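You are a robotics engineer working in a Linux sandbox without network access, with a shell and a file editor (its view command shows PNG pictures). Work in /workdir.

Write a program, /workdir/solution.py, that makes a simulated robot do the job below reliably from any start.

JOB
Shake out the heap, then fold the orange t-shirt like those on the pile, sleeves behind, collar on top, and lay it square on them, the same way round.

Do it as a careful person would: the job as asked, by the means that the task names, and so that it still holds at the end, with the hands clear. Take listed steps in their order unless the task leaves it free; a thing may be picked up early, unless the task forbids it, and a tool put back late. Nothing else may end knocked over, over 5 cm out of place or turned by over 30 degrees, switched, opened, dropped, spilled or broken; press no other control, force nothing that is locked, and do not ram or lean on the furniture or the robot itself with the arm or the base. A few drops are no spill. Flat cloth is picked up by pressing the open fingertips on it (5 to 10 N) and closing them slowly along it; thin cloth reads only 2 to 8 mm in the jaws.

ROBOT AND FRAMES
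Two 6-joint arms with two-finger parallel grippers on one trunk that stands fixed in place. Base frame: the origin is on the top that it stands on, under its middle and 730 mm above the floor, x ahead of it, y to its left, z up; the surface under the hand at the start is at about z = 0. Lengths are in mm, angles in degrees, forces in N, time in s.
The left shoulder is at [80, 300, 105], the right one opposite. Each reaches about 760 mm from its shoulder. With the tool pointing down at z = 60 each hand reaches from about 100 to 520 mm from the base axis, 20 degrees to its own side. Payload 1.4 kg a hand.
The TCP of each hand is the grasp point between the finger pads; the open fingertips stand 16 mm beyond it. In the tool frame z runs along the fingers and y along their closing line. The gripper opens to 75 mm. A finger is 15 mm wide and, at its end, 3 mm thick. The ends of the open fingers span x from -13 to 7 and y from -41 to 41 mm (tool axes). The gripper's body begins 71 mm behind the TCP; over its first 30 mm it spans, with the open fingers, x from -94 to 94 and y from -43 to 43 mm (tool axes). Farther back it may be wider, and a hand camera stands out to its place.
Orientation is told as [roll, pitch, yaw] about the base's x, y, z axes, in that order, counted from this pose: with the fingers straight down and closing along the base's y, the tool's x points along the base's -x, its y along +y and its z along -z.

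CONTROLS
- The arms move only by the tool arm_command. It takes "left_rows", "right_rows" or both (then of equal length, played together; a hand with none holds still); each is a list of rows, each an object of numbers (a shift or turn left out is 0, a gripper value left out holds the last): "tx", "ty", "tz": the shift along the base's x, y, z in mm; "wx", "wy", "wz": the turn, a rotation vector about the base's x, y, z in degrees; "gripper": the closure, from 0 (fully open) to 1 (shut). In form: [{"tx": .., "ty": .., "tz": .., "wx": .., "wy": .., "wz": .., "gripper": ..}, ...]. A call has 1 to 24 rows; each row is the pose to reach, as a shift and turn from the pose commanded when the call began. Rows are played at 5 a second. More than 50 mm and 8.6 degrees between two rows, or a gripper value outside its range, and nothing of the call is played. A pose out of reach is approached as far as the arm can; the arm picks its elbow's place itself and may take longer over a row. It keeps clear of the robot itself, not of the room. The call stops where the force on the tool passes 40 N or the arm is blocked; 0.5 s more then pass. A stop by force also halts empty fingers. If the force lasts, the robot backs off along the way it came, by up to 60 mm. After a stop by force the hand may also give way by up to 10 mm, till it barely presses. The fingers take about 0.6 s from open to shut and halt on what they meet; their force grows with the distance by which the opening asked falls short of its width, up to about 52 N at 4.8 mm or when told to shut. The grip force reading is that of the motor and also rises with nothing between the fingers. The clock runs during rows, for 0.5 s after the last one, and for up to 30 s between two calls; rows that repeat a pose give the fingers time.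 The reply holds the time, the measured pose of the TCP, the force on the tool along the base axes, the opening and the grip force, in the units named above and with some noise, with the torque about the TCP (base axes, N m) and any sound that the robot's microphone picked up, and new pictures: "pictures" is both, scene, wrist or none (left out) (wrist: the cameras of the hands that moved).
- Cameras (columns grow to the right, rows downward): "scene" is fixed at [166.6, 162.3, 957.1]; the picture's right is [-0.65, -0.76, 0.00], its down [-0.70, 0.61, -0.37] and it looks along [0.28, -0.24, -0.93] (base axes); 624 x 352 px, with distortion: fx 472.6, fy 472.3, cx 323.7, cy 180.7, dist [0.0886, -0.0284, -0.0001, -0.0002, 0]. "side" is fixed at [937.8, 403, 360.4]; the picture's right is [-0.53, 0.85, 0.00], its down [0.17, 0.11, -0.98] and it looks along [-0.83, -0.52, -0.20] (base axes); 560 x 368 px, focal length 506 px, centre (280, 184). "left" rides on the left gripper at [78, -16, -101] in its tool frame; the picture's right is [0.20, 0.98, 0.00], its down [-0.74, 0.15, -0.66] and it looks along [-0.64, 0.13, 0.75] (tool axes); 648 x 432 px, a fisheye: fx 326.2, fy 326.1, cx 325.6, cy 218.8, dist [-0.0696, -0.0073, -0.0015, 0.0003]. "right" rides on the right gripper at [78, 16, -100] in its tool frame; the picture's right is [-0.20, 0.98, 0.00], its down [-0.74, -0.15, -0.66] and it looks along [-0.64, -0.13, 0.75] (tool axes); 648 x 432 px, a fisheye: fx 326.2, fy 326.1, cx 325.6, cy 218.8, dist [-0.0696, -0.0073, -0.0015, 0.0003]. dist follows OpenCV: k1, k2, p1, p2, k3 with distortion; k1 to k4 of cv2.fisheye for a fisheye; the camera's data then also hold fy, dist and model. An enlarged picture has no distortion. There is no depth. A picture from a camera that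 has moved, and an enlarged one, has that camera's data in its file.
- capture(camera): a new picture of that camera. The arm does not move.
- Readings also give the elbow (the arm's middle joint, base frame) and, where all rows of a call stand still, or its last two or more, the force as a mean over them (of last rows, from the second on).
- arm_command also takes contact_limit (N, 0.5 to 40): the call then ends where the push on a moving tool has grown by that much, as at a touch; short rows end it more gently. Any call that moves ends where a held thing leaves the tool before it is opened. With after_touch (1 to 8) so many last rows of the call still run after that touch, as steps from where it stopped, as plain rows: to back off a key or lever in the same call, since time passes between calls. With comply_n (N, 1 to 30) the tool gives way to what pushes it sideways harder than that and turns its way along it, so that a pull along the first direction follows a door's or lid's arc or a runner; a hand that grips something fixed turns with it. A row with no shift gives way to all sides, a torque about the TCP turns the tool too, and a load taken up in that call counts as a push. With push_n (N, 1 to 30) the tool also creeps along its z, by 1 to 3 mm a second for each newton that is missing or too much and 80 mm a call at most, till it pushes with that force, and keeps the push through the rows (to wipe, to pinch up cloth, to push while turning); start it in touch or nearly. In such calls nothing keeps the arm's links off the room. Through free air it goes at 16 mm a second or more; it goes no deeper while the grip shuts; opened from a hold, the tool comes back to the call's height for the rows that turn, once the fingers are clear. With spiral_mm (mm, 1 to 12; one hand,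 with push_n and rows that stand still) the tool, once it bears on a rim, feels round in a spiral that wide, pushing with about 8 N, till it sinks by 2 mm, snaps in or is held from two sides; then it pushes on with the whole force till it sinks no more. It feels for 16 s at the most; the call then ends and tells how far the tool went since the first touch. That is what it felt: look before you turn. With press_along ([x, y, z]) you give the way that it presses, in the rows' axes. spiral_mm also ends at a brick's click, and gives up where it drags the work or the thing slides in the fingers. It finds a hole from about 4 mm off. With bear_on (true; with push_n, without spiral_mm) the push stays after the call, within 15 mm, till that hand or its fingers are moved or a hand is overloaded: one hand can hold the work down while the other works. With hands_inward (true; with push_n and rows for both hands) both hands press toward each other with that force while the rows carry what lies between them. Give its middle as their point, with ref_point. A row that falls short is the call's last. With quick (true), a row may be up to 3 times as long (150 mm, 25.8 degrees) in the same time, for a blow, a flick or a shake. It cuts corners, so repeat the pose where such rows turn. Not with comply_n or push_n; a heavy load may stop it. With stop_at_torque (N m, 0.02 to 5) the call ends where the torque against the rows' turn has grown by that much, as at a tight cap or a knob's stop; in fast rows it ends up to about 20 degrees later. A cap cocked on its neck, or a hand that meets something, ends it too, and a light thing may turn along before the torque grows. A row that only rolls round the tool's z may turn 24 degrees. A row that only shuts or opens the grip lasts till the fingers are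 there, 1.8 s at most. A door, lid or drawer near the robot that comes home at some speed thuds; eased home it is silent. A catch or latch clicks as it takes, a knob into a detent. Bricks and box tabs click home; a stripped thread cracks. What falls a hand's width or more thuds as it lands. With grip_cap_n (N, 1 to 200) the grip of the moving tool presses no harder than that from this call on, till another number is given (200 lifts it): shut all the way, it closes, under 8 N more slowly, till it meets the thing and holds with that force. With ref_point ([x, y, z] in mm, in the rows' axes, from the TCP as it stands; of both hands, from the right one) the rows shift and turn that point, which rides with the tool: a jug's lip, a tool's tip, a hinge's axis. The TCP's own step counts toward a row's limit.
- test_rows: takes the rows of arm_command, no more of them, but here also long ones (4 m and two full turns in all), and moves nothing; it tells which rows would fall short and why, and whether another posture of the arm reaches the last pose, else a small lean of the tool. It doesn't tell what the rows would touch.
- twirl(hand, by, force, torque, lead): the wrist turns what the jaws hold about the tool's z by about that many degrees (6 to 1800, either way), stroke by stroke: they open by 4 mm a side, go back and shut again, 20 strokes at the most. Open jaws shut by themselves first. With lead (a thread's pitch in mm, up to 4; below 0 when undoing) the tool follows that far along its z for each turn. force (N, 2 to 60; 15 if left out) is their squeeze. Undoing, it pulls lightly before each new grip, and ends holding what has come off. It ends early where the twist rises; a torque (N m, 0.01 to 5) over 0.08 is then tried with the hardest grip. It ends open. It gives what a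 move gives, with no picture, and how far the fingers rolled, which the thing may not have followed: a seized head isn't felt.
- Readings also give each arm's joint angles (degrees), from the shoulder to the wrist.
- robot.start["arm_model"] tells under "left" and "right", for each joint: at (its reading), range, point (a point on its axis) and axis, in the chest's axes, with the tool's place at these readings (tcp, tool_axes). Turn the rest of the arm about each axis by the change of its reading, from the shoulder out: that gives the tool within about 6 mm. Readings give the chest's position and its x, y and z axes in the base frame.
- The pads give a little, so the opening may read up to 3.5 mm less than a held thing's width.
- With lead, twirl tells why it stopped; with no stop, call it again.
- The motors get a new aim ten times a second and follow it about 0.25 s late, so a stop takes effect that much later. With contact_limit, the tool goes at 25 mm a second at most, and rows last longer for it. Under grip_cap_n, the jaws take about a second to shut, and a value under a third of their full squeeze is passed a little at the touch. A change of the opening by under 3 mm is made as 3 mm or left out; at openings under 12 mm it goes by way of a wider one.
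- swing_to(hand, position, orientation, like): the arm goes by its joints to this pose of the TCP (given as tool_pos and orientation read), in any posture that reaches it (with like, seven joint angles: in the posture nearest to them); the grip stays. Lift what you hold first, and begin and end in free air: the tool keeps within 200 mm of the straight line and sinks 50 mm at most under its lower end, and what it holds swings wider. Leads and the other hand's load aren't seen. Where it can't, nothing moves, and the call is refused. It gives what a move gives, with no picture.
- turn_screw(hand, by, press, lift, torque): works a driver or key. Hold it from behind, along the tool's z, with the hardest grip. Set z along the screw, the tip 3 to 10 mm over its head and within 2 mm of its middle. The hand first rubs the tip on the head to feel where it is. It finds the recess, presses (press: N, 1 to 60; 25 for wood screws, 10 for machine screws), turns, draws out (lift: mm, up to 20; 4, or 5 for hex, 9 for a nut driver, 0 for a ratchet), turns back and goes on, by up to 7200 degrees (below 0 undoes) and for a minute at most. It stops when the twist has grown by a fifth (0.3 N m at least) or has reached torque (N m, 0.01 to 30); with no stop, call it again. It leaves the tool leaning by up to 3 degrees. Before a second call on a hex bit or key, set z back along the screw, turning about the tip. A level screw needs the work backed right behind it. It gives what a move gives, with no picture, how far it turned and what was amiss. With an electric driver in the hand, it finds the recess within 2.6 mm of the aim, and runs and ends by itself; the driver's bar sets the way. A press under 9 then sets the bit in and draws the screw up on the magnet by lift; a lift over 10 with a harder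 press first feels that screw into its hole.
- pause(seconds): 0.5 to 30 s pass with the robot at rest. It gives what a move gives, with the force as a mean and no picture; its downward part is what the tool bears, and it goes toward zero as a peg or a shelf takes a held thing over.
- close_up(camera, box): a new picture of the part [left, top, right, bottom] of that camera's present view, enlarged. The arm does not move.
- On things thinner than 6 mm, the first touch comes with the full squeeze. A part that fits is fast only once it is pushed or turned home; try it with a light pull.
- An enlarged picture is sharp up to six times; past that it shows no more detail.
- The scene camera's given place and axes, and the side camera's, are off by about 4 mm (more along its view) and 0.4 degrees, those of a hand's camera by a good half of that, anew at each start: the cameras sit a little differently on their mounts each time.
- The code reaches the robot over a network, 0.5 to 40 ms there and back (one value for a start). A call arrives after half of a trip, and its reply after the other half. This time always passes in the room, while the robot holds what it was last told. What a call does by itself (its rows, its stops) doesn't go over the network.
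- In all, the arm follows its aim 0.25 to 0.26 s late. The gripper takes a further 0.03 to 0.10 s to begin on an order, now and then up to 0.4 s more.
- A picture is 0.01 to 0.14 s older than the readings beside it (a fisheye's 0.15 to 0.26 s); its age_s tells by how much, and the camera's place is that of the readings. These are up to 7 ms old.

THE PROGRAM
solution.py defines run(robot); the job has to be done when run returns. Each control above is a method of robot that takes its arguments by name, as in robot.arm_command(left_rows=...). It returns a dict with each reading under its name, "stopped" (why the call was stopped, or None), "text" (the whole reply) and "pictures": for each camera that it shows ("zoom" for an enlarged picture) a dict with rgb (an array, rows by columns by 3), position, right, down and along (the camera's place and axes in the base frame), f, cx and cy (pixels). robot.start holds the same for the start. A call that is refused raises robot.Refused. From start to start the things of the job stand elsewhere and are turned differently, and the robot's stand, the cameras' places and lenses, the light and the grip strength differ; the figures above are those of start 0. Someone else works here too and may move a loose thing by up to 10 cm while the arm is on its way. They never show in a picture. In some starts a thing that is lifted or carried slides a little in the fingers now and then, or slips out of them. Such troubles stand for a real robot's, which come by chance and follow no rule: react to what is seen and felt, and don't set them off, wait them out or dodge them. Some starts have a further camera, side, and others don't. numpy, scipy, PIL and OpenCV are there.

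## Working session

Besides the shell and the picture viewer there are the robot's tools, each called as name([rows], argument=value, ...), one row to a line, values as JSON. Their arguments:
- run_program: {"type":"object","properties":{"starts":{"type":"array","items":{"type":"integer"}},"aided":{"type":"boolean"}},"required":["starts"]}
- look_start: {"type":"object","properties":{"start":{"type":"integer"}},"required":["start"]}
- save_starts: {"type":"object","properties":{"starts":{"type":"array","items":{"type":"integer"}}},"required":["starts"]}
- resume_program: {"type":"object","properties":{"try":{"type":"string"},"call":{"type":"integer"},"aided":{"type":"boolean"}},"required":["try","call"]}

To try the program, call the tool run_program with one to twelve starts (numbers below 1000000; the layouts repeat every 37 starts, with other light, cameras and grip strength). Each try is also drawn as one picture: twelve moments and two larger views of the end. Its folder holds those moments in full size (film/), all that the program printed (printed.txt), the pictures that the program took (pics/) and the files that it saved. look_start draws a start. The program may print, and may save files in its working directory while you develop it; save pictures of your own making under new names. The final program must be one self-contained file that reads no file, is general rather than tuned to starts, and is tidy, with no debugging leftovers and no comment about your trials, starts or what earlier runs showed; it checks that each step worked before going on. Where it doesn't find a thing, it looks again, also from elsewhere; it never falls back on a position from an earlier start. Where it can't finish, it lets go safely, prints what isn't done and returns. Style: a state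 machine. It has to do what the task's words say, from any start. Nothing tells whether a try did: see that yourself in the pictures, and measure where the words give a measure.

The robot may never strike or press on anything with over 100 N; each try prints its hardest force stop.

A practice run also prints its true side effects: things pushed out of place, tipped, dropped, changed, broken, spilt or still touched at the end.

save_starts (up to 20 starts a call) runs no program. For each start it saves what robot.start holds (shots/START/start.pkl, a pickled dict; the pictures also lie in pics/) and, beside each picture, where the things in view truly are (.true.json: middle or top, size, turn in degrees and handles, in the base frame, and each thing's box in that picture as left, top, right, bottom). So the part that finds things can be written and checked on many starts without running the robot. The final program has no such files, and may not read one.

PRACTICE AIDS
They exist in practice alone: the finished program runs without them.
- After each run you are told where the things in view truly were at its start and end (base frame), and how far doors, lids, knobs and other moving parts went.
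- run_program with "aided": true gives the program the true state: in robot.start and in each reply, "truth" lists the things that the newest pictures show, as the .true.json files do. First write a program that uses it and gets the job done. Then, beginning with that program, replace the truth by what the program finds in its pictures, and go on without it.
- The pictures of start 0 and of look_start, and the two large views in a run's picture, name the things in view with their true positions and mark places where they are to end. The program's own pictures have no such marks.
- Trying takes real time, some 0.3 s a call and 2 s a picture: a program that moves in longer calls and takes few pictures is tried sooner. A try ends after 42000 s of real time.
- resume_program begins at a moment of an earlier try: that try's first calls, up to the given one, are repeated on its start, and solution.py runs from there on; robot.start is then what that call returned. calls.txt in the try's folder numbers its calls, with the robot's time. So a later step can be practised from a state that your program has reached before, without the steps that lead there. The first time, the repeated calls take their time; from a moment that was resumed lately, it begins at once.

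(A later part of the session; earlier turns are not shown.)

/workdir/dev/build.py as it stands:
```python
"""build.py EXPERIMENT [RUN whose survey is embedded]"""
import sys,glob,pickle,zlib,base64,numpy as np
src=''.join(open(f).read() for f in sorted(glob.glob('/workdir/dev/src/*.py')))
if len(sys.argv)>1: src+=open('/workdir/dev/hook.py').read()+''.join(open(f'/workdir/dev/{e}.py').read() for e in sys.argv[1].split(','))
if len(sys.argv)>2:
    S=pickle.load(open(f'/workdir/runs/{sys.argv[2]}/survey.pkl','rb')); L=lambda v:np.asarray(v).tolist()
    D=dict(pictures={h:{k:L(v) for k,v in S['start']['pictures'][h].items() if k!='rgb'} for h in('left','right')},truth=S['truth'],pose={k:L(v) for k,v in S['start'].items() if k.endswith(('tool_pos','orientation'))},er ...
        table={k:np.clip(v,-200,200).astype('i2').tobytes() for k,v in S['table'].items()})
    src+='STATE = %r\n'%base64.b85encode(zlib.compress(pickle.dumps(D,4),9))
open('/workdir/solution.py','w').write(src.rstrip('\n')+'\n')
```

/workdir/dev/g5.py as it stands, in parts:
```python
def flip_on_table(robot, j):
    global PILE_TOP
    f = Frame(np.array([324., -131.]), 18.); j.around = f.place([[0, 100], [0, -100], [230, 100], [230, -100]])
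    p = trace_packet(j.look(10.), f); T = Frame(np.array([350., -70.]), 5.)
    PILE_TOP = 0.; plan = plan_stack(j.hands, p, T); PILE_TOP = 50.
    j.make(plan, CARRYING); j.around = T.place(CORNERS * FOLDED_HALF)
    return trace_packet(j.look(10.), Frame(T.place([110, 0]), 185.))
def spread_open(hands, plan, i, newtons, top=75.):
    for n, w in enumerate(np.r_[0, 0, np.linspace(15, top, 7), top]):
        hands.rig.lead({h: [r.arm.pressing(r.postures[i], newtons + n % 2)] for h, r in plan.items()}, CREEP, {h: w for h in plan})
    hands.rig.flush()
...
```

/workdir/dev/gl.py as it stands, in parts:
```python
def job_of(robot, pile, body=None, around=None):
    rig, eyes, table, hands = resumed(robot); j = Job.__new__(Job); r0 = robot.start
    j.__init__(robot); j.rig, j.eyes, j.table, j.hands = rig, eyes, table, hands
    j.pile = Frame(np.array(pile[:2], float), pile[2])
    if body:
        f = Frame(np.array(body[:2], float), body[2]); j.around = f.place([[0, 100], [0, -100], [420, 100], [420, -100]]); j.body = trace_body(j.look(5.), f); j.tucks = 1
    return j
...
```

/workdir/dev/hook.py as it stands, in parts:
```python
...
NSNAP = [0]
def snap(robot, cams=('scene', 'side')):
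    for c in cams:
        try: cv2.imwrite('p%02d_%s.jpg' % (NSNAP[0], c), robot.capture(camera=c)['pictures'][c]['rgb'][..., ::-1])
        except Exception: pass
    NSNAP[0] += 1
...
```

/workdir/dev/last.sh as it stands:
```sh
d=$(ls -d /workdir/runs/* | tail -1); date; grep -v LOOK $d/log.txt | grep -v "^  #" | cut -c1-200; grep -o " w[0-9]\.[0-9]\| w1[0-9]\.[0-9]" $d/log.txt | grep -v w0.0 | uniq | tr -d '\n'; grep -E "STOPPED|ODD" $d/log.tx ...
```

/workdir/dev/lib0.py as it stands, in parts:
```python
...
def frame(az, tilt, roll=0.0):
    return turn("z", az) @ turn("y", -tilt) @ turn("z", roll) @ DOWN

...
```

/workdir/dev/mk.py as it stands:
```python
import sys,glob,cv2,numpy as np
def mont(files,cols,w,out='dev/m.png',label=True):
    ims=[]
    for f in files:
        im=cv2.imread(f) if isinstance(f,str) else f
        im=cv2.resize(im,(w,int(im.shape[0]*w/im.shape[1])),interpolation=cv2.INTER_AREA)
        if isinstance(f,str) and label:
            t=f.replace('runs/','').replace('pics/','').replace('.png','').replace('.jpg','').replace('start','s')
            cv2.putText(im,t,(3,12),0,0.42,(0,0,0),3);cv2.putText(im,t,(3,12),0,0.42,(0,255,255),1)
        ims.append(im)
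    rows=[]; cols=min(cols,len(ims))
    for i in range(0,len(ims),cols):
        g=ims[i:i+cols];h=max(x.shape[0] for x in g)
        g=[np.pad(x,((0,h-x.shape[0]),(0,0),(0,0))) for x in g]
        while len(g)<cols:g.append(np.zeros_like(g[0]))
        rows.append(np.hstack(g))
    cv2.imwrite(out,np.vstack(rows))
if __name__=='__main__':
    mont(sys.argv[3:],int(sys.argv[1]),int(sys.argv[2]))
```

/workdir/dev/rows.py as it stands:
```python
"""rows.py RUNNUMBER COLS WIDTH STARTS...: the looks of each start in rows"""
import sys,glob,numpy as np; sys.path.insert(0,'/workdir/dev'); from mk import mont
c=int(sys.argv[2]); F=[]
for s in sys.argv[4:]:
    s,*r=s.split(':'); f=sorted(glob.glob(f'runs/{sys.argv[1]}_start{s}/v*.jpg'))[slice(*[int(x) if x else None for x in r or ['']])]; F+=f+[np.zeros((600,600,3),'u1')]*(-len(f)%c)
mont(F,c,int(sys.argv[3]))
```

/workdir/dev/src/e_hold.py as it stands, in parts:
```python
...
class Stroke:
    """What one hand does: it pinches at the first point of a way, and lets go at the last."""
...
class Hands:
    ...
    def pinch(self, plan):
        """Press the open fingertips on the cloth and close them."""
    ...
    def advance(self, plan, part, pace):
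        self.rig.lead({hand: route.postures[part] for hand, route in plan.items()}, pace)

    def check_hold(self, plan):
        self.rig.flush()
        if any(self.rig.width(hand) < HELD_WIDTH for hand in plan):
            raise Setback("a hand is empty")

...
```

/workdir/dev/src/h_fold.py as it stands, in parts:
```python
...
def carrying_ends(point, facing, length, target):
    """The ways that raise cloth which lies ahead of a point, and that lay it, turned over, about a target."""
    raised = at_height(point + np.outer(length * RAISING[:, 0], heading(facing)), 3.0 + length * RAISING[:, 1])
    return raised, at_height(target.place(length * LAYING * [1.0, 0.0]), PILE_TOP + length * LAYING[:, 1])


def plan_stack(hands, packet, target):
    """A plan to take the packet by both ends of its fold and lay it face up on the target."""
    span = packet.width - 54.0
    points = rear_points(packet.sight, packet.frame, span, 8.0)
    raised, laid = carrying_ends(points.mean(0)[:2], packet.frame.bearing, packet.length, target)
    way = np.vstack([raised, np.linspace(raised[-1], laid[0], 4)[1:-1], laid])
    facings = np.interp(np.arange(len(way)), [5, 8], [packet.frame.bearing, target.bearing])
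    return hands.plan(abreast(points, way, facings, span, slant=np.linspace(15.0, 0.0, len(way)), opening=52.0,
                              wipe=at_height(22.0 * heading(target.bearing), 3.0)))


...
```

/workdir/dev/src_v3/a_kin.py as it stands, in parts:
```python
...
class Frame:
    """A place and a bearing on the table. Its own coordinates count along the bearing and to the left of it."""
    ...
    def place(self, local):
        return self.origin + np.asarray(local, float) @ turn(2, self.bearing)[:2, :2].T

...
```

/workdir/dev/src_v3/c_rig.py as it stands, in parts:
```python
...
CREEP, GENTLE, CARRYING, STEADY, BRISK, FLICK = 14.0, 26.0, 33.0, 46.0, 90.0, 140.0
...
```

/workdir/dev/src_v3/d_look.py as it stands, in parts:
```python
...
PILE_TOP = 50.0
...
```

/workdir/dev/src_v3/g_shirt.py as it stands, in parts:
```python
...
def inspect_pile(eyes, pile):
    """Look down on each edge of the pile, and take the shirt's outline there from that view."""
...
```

View /workdir/dev/m.png

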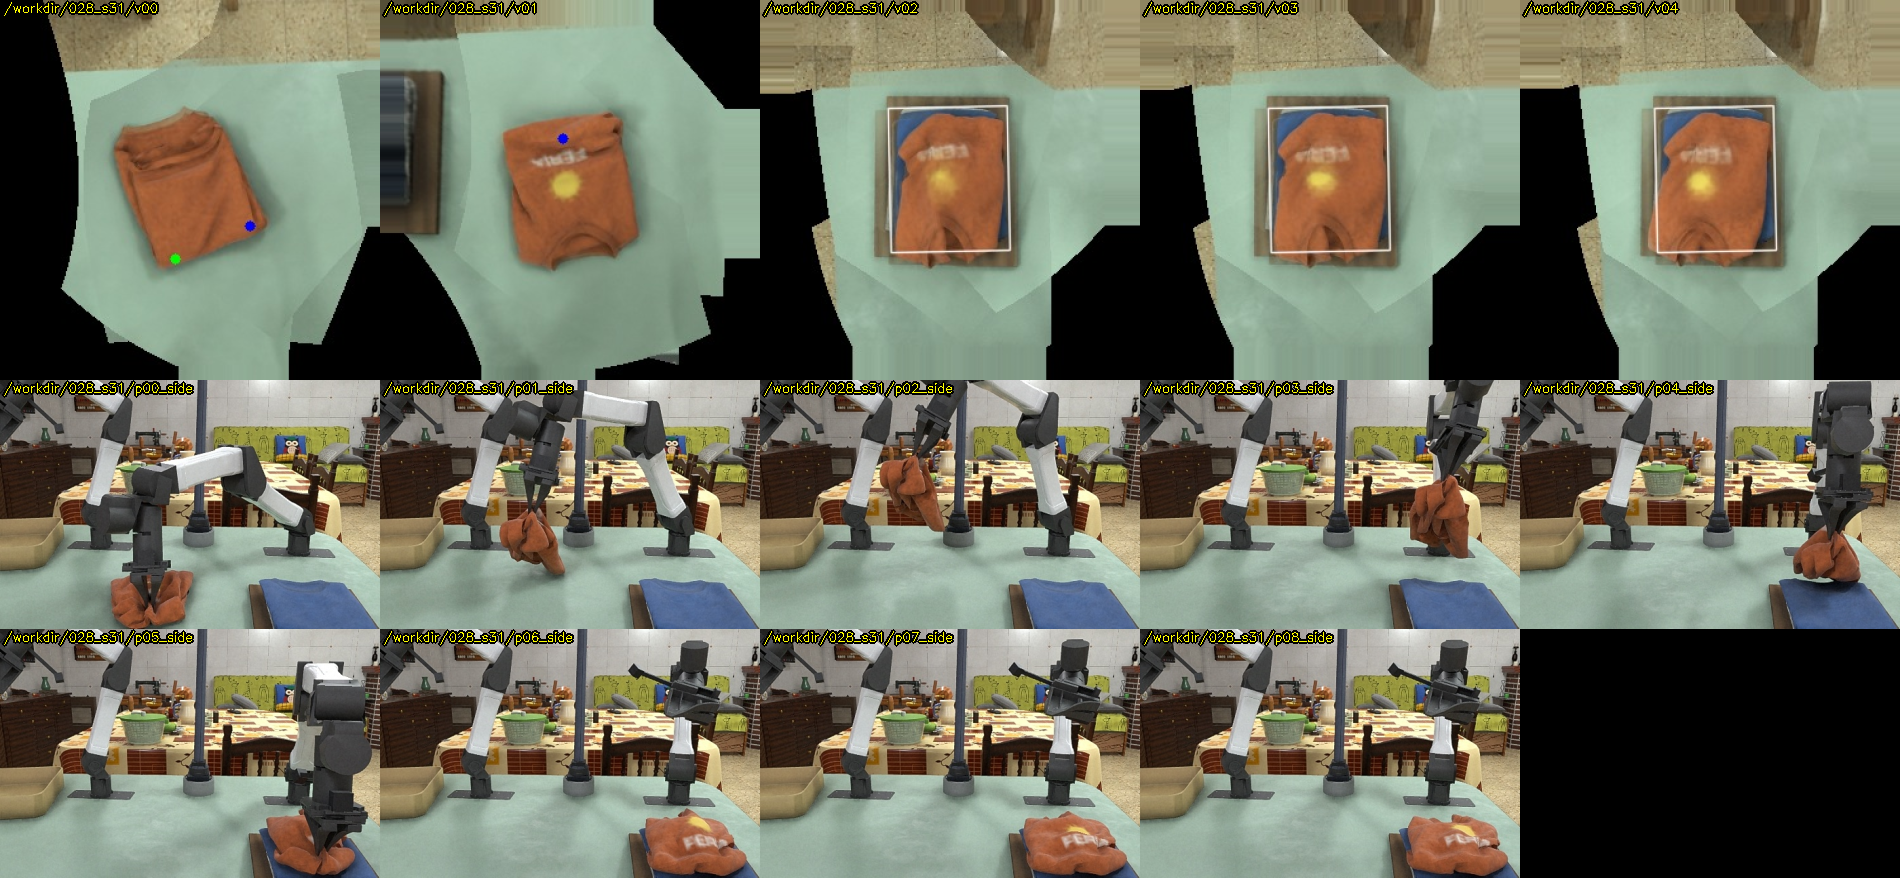

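```bash
cd /workdir; cat > dev/g6.py <<'E'
def zoom(robot):
    cv2.imwrite('p%02d_z.jpg' % NSNAP[0], robot.close_up(camera='side', box=[370, 245, 560, 368])['pictures']['zoom']['rgb'][..., ::-1]); NSNAP[0] += 1
def lone(robot, j, p, inset):
    H = j.hands; pt = p.frame.place([inset, 0]); L = p.length - inset + 8
    raised, laid = carrying_ends(pt, p.frame.bearing, L, Frame(j.pile.place([112 - inset - 0.39 * L, 0]), j.pile.bearing)); laid[-1, 2] = PILE_TOP + 8
    way = np.vstack([raised, np.linspace(raised[-1], laid[0], 4)[1:-1], laid])
    plan = H.plan({'left': Stroke(way, np.interp(np.arange(16), [5, 8], [p.frame.bearing - 90, j.pile.bearing + 90]), 5., opening=75.)})
    H.misses = 1; H.pinch(plan); H.misses = 0
    for a, b in ((3, 12), (12, -3)):
        H.advance(plan, slice(a, b), 36.); H.check_hold(plan); snap(robot, ('side',))
    spread_open(H, plan, -4, 8.); H.advance(plan, slice(-3, None), GENTLE)
def main(robot):
    j = job_of(robot, (431, 249, 1.2)); p = flip_on_table(robot, j); lone(robot, j, p, 45.)
    for n in range(5):
        k = inspect_pile(j.eyes, j.pile); zoom(robot)
        if n == 4 or not tug(robot, j, k): break
E
sed -i 's/wipe=at_height(22.0 \* heading(target.bearing), 3.0)))$/wipe=at_height(48.0 * heading(target.bearing), 0.0)))/' dev/src/h_fold.py; grep -n "48.0" dev/src/h_fold.py
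python3 dev/build.py trace,gl,g4,g5,g6 019_start31
```

```text
70:                              wipe=at_height(48.0 * heading(target.bearing), 0.0)))
```

resume_program(try="025_start31", call=215, aided=true)

```text
start 31: the program ran to its end; ended at 566 s after 100 calls; force stops 0; side effects: none; picture: runs/029_start31/film.png
truly, at the start (base frame, mm): orange t-shirt middle [390.0, -182.0, 32.0], its own corners (two of the hem, then the upper outer ends) [[380.0, -226.0, 2.0], [375.0, -163.0, 1.0], [370.0, -85.0, 1.0], [453.0, -205.0, 1.0]], the middle of its top edge [374.0, -152.0, 51.0], 20% lying open; folded blue t-shirt middle [430.0, 248.0, 39.0], turned 91.0 degrees; folded white t-shirt middle [431.0, 258.0, 18.0], turned 88.0 degrees; linen board middle [431.0, 253.0, 4.0], turned 89.0 degrees; small wash basket middle [139.0, -550.0, 33.0], turned 103.0 degrees
truly, at the end (base frame, mm): orange t-shirt middle [456.0, 255.0, 66.0], its own corners (two of the hem, then the upper outer ends) [[403.0, 208.0, 51.0], [397.0, 283.0, 73.0], [344.0, 308.0, 57.0], [459.0, 270.0, 86.0]], the middle of its top edge [331.0, 237.0, 55.0], 29% lying open; folded blue t-shirt middle [430.0, 248.0, 39.0], turned 91.0 degrees; folded white t-shirt middle [431.0, 258.0, 18.0], turned 88.0 degrees; linen board middle [431.0, 253.0, 4.0], turned 89.0 degrees; small wash basket middle [139.0, -550.0, 33.0], turned 103.0 degrees
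```

```bash
cd /workdir; bash dev/last.sh 5 380
```

```text
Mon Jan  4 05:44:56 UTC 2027
PACKET [327, -135] 24.3 [221, 184] fill 0.92
PINCH [('l', (15, -30, 0), (15, -20, 0), 4.8), ('r', (0, 10, 0), (0, 20, 0), 3.0)]
PACKET [483, -62] 182.2 [246, 190] fill 0.90
PINCH [('l', (0, -20, 0), (0, -10, 0), 2.6)]
OVERHANG far,left,near,right [-12, -8, 28, -1] med [-27, -24, 17, -11] collar -10 6.9 False ([[-47, -58, 64], [-79, 9, 75], [-125, 43, 52], [3, 17, 93]], [-115, -9], 109.0)
NOTE corners [[73, 50], [79, -60], [-100, -80], [-124, 76]] lack [46, 35, 8, 12]
PINCH [('l', (0, -10, 0), (0, -10, 0), 0.7)]
OVERHANG far,left,near,right [17, 23, -13, -39] med [8, 18, -26, -44] collar -2 4.5 False ([[-18, -24, 65], [-43, 44, 76], [-95, 70, 57], [37, 53, 89]], [-82, 28], 104.0)
NOTE corners [[82, 106], [113, -35], [-71, -41], [-92, 112]] lack [23, 48, 50, 0]
PINCH [('l', (0, 0, 0), (0, 0, 0), 0.0)]
OVERHANG far,left,near,right [17, 21, 11, -6] med [5, 8, -4, -13] collar -25 4.4 False ([[-27, -40, 52], [-45, 35, 70], [-98, 58, 58], [18, 31, 91]], [-104, -15], 107.0)
NOTE corners [[72, 108], [113, -37], [-82, -79], [-96, 110]] lack [33, 46, 12, 0]
PINCH [('l', (0, -10, 0), (0, -10, 0), 0.7)]
OVERHANG far,left,near,right [16, 19, 5, 11] med [6, -8, -7, 7] collar -14 4.3 False ([[-27, -42, 51], [-37, 27, 73], [-87, 60, 59], [23, 8, 88]], [-103, -15], 102.0)
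NOTE corners [[101, 66], [110, -83], [-88, -83], [-82, 113]] lack [18, 0, 6, 7]
PINCH [('l', (0, -10, 0), (0, -10, 0), 0.7)]
OVERHANG far,left,near,right [24, 17, 3, 0] med [15, 4, -10, -3] collar -14 4.9 False ([[-29, -40, 51], [-33, 35, 73], [-86, 61, 57], [28, 20, 86]], [-100, -10], 97.0)
 w6.2 w7.0 w6.2 w7.0 w5.9 w6.5 w5.9 w6.5 w6.2 w8.4 w4.9 w3.8 w8.4 w8.1 w5.1  #40 t=474.1 (+6.3, 24 rows, real 583) l [480, 285, 77] F[1, 0, 2] w8.4 r [180, -505, 345] F[1, 0, 0] w0.0 STOPPED stopped in row 24 (left hand): the held thing left the tool; the commanded pose is now the measured one ODD ['stopped in row 24 (left 
```

View /workdir/dev/m.png

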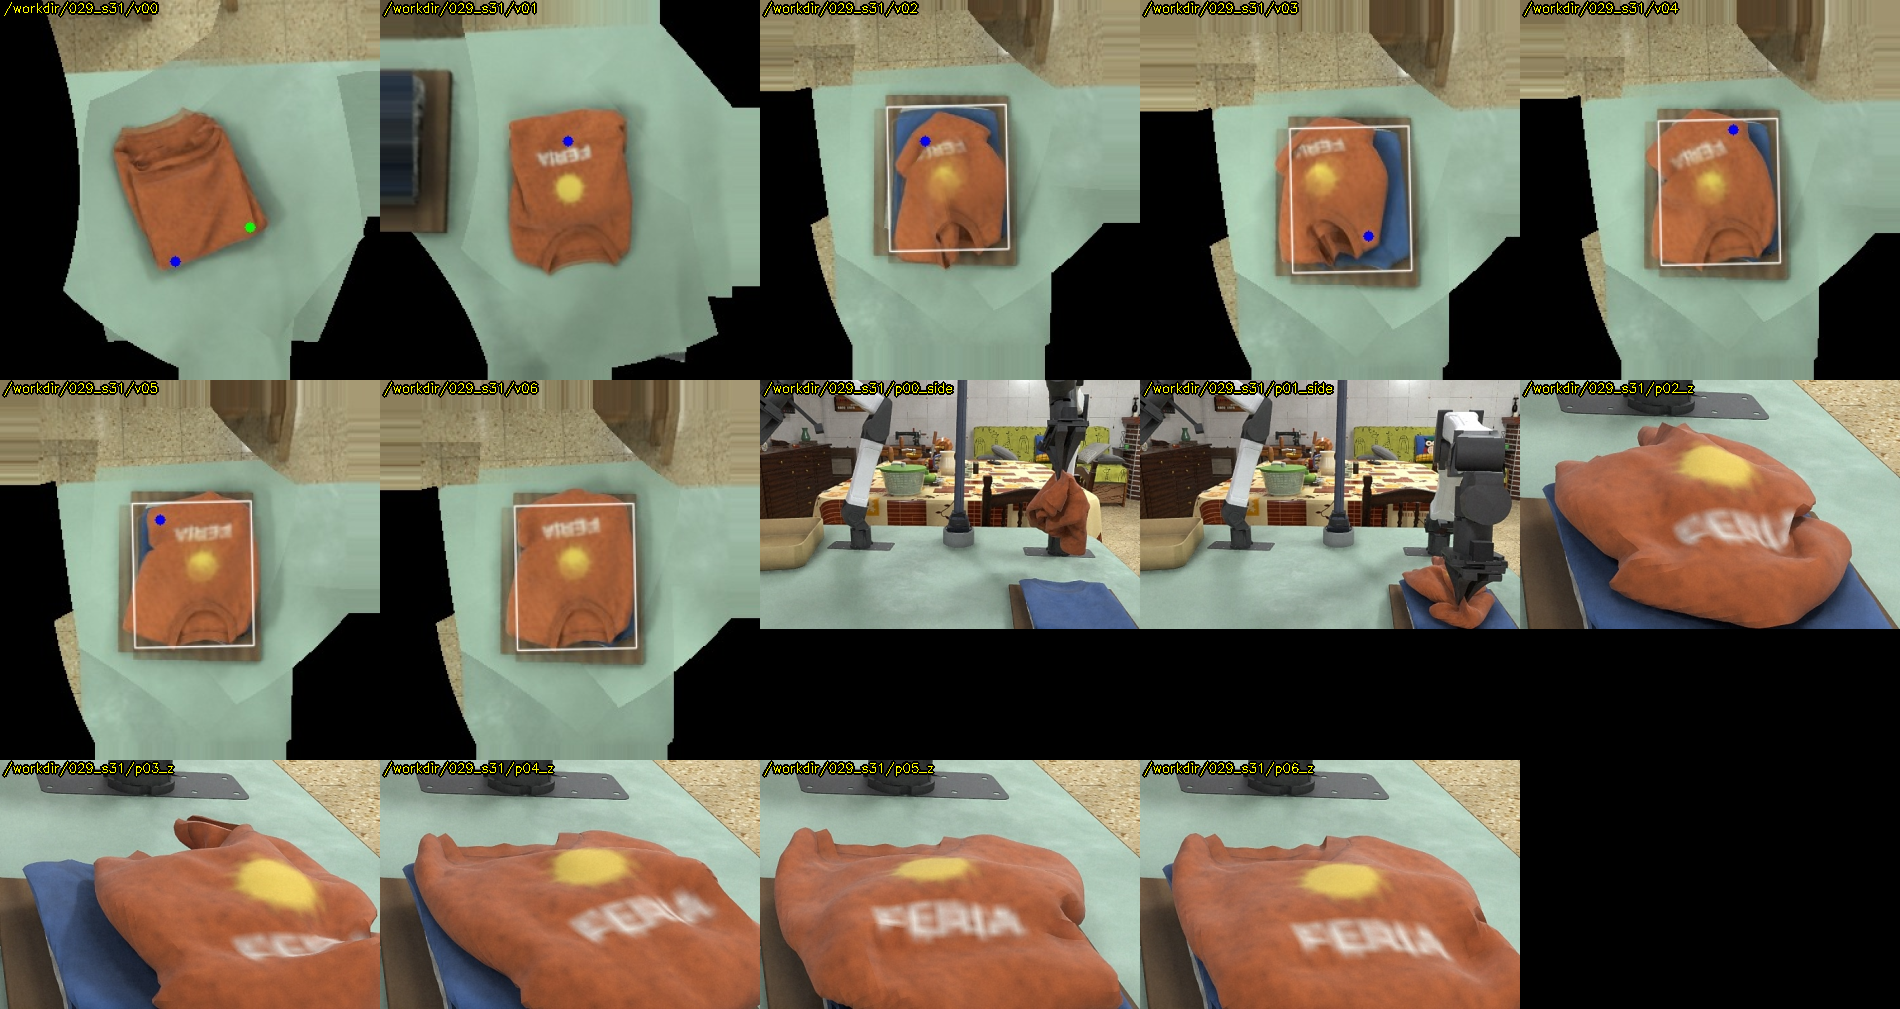

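```bash
cd /workdir; for f in runs/019_*/log.txt runs/025_*/log.txt runs/026_*/log.txt; do grep -B1 "fold_sides -> " $f | grep BODY | sed "s|^|${f:5:11} |"; done; python3 dev/rows.py 026 6 320 28:3:9 12:0:10 8:0:7 7:0:5
```

```text
019_start1/ BODY [148, -240] 17 len 411 k 3.8 [96, 103, 107, 107, 104, 102, 98] [95, 105, 101, 94, 87, 85, 86]
019_start12 BODY [165, -162] 6 len 391 k 4.7 [88, 97, 100, 99, 96, 94, 91] [89, 92, 95, 95, 98, 99, 103]
019_start20 BODY [108, -15] -23 len 403 k 4.5 [81, 88, 93, 99, 99, 97, 98] [81, 96, 99, 103, 103, 101, 93]
019_start3/ BODY [180, -276] 23 len 400 k 2.5 [93, 102, 105, 106, 105, 102, 97] [95, 88, 94, 93, 91, 89, 87]
019_start31 BODY [156, -183] 18 len 398 k 2.7 [91, 93, 95, 97, 98, 104, 104] [91, 99, 103, 102, 99, 96, 97]
019_start33 BODY [198, -308] 24 len 402 k 1.7 [97, 105, 108, 112, 111, 109, 107] [97, 97, 105, 125, 187, 172, 162]
019_start5/ BODY [166, -236] 15 len 406 k 6.3 [87, 95, 95, 94, 89, 84, 79] [88, 94, 94, 92, 88, 86, 87]
019_start7/ BODY [87, -19] -28 len 409 k 3.4 [76, 95, 98, 101, 106, 104, 103] [75, 98, 100, 97, 99, 103, 101]
026_start0/ BODY [184, -282] 20 len 412 k 2.8 [85, 90, 94, 98, 100, 90, 81] [86, 88, 87, 84, 79, 77, 78]
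026_start10 BODY [199, -324] 11 len 397 k 2.2 [79, 85, 90, 94, 93, 89, 85] [79, 77, 81, 82, 77, 70, 69]
026_start2/ BODY [179, -214] 12 len 392 k 3.2 [81, 85, 86, 87, 87, 78, 73] [80, 79, 84, 88, 87, 83, 85]
026_start28 BODY [114, 20] -35 len 404 k 3.3 [67, 75, 83, 86, 86, 84, 80] [66, 66, 62, 63, 67, 67, 70]
026_start9/ BODY [313, -279] 87 len 405 k 1.6 [73, 80, 87, 87, 86, 91, 88] [74, 77, 78, 77, 68, 70, 71]
```

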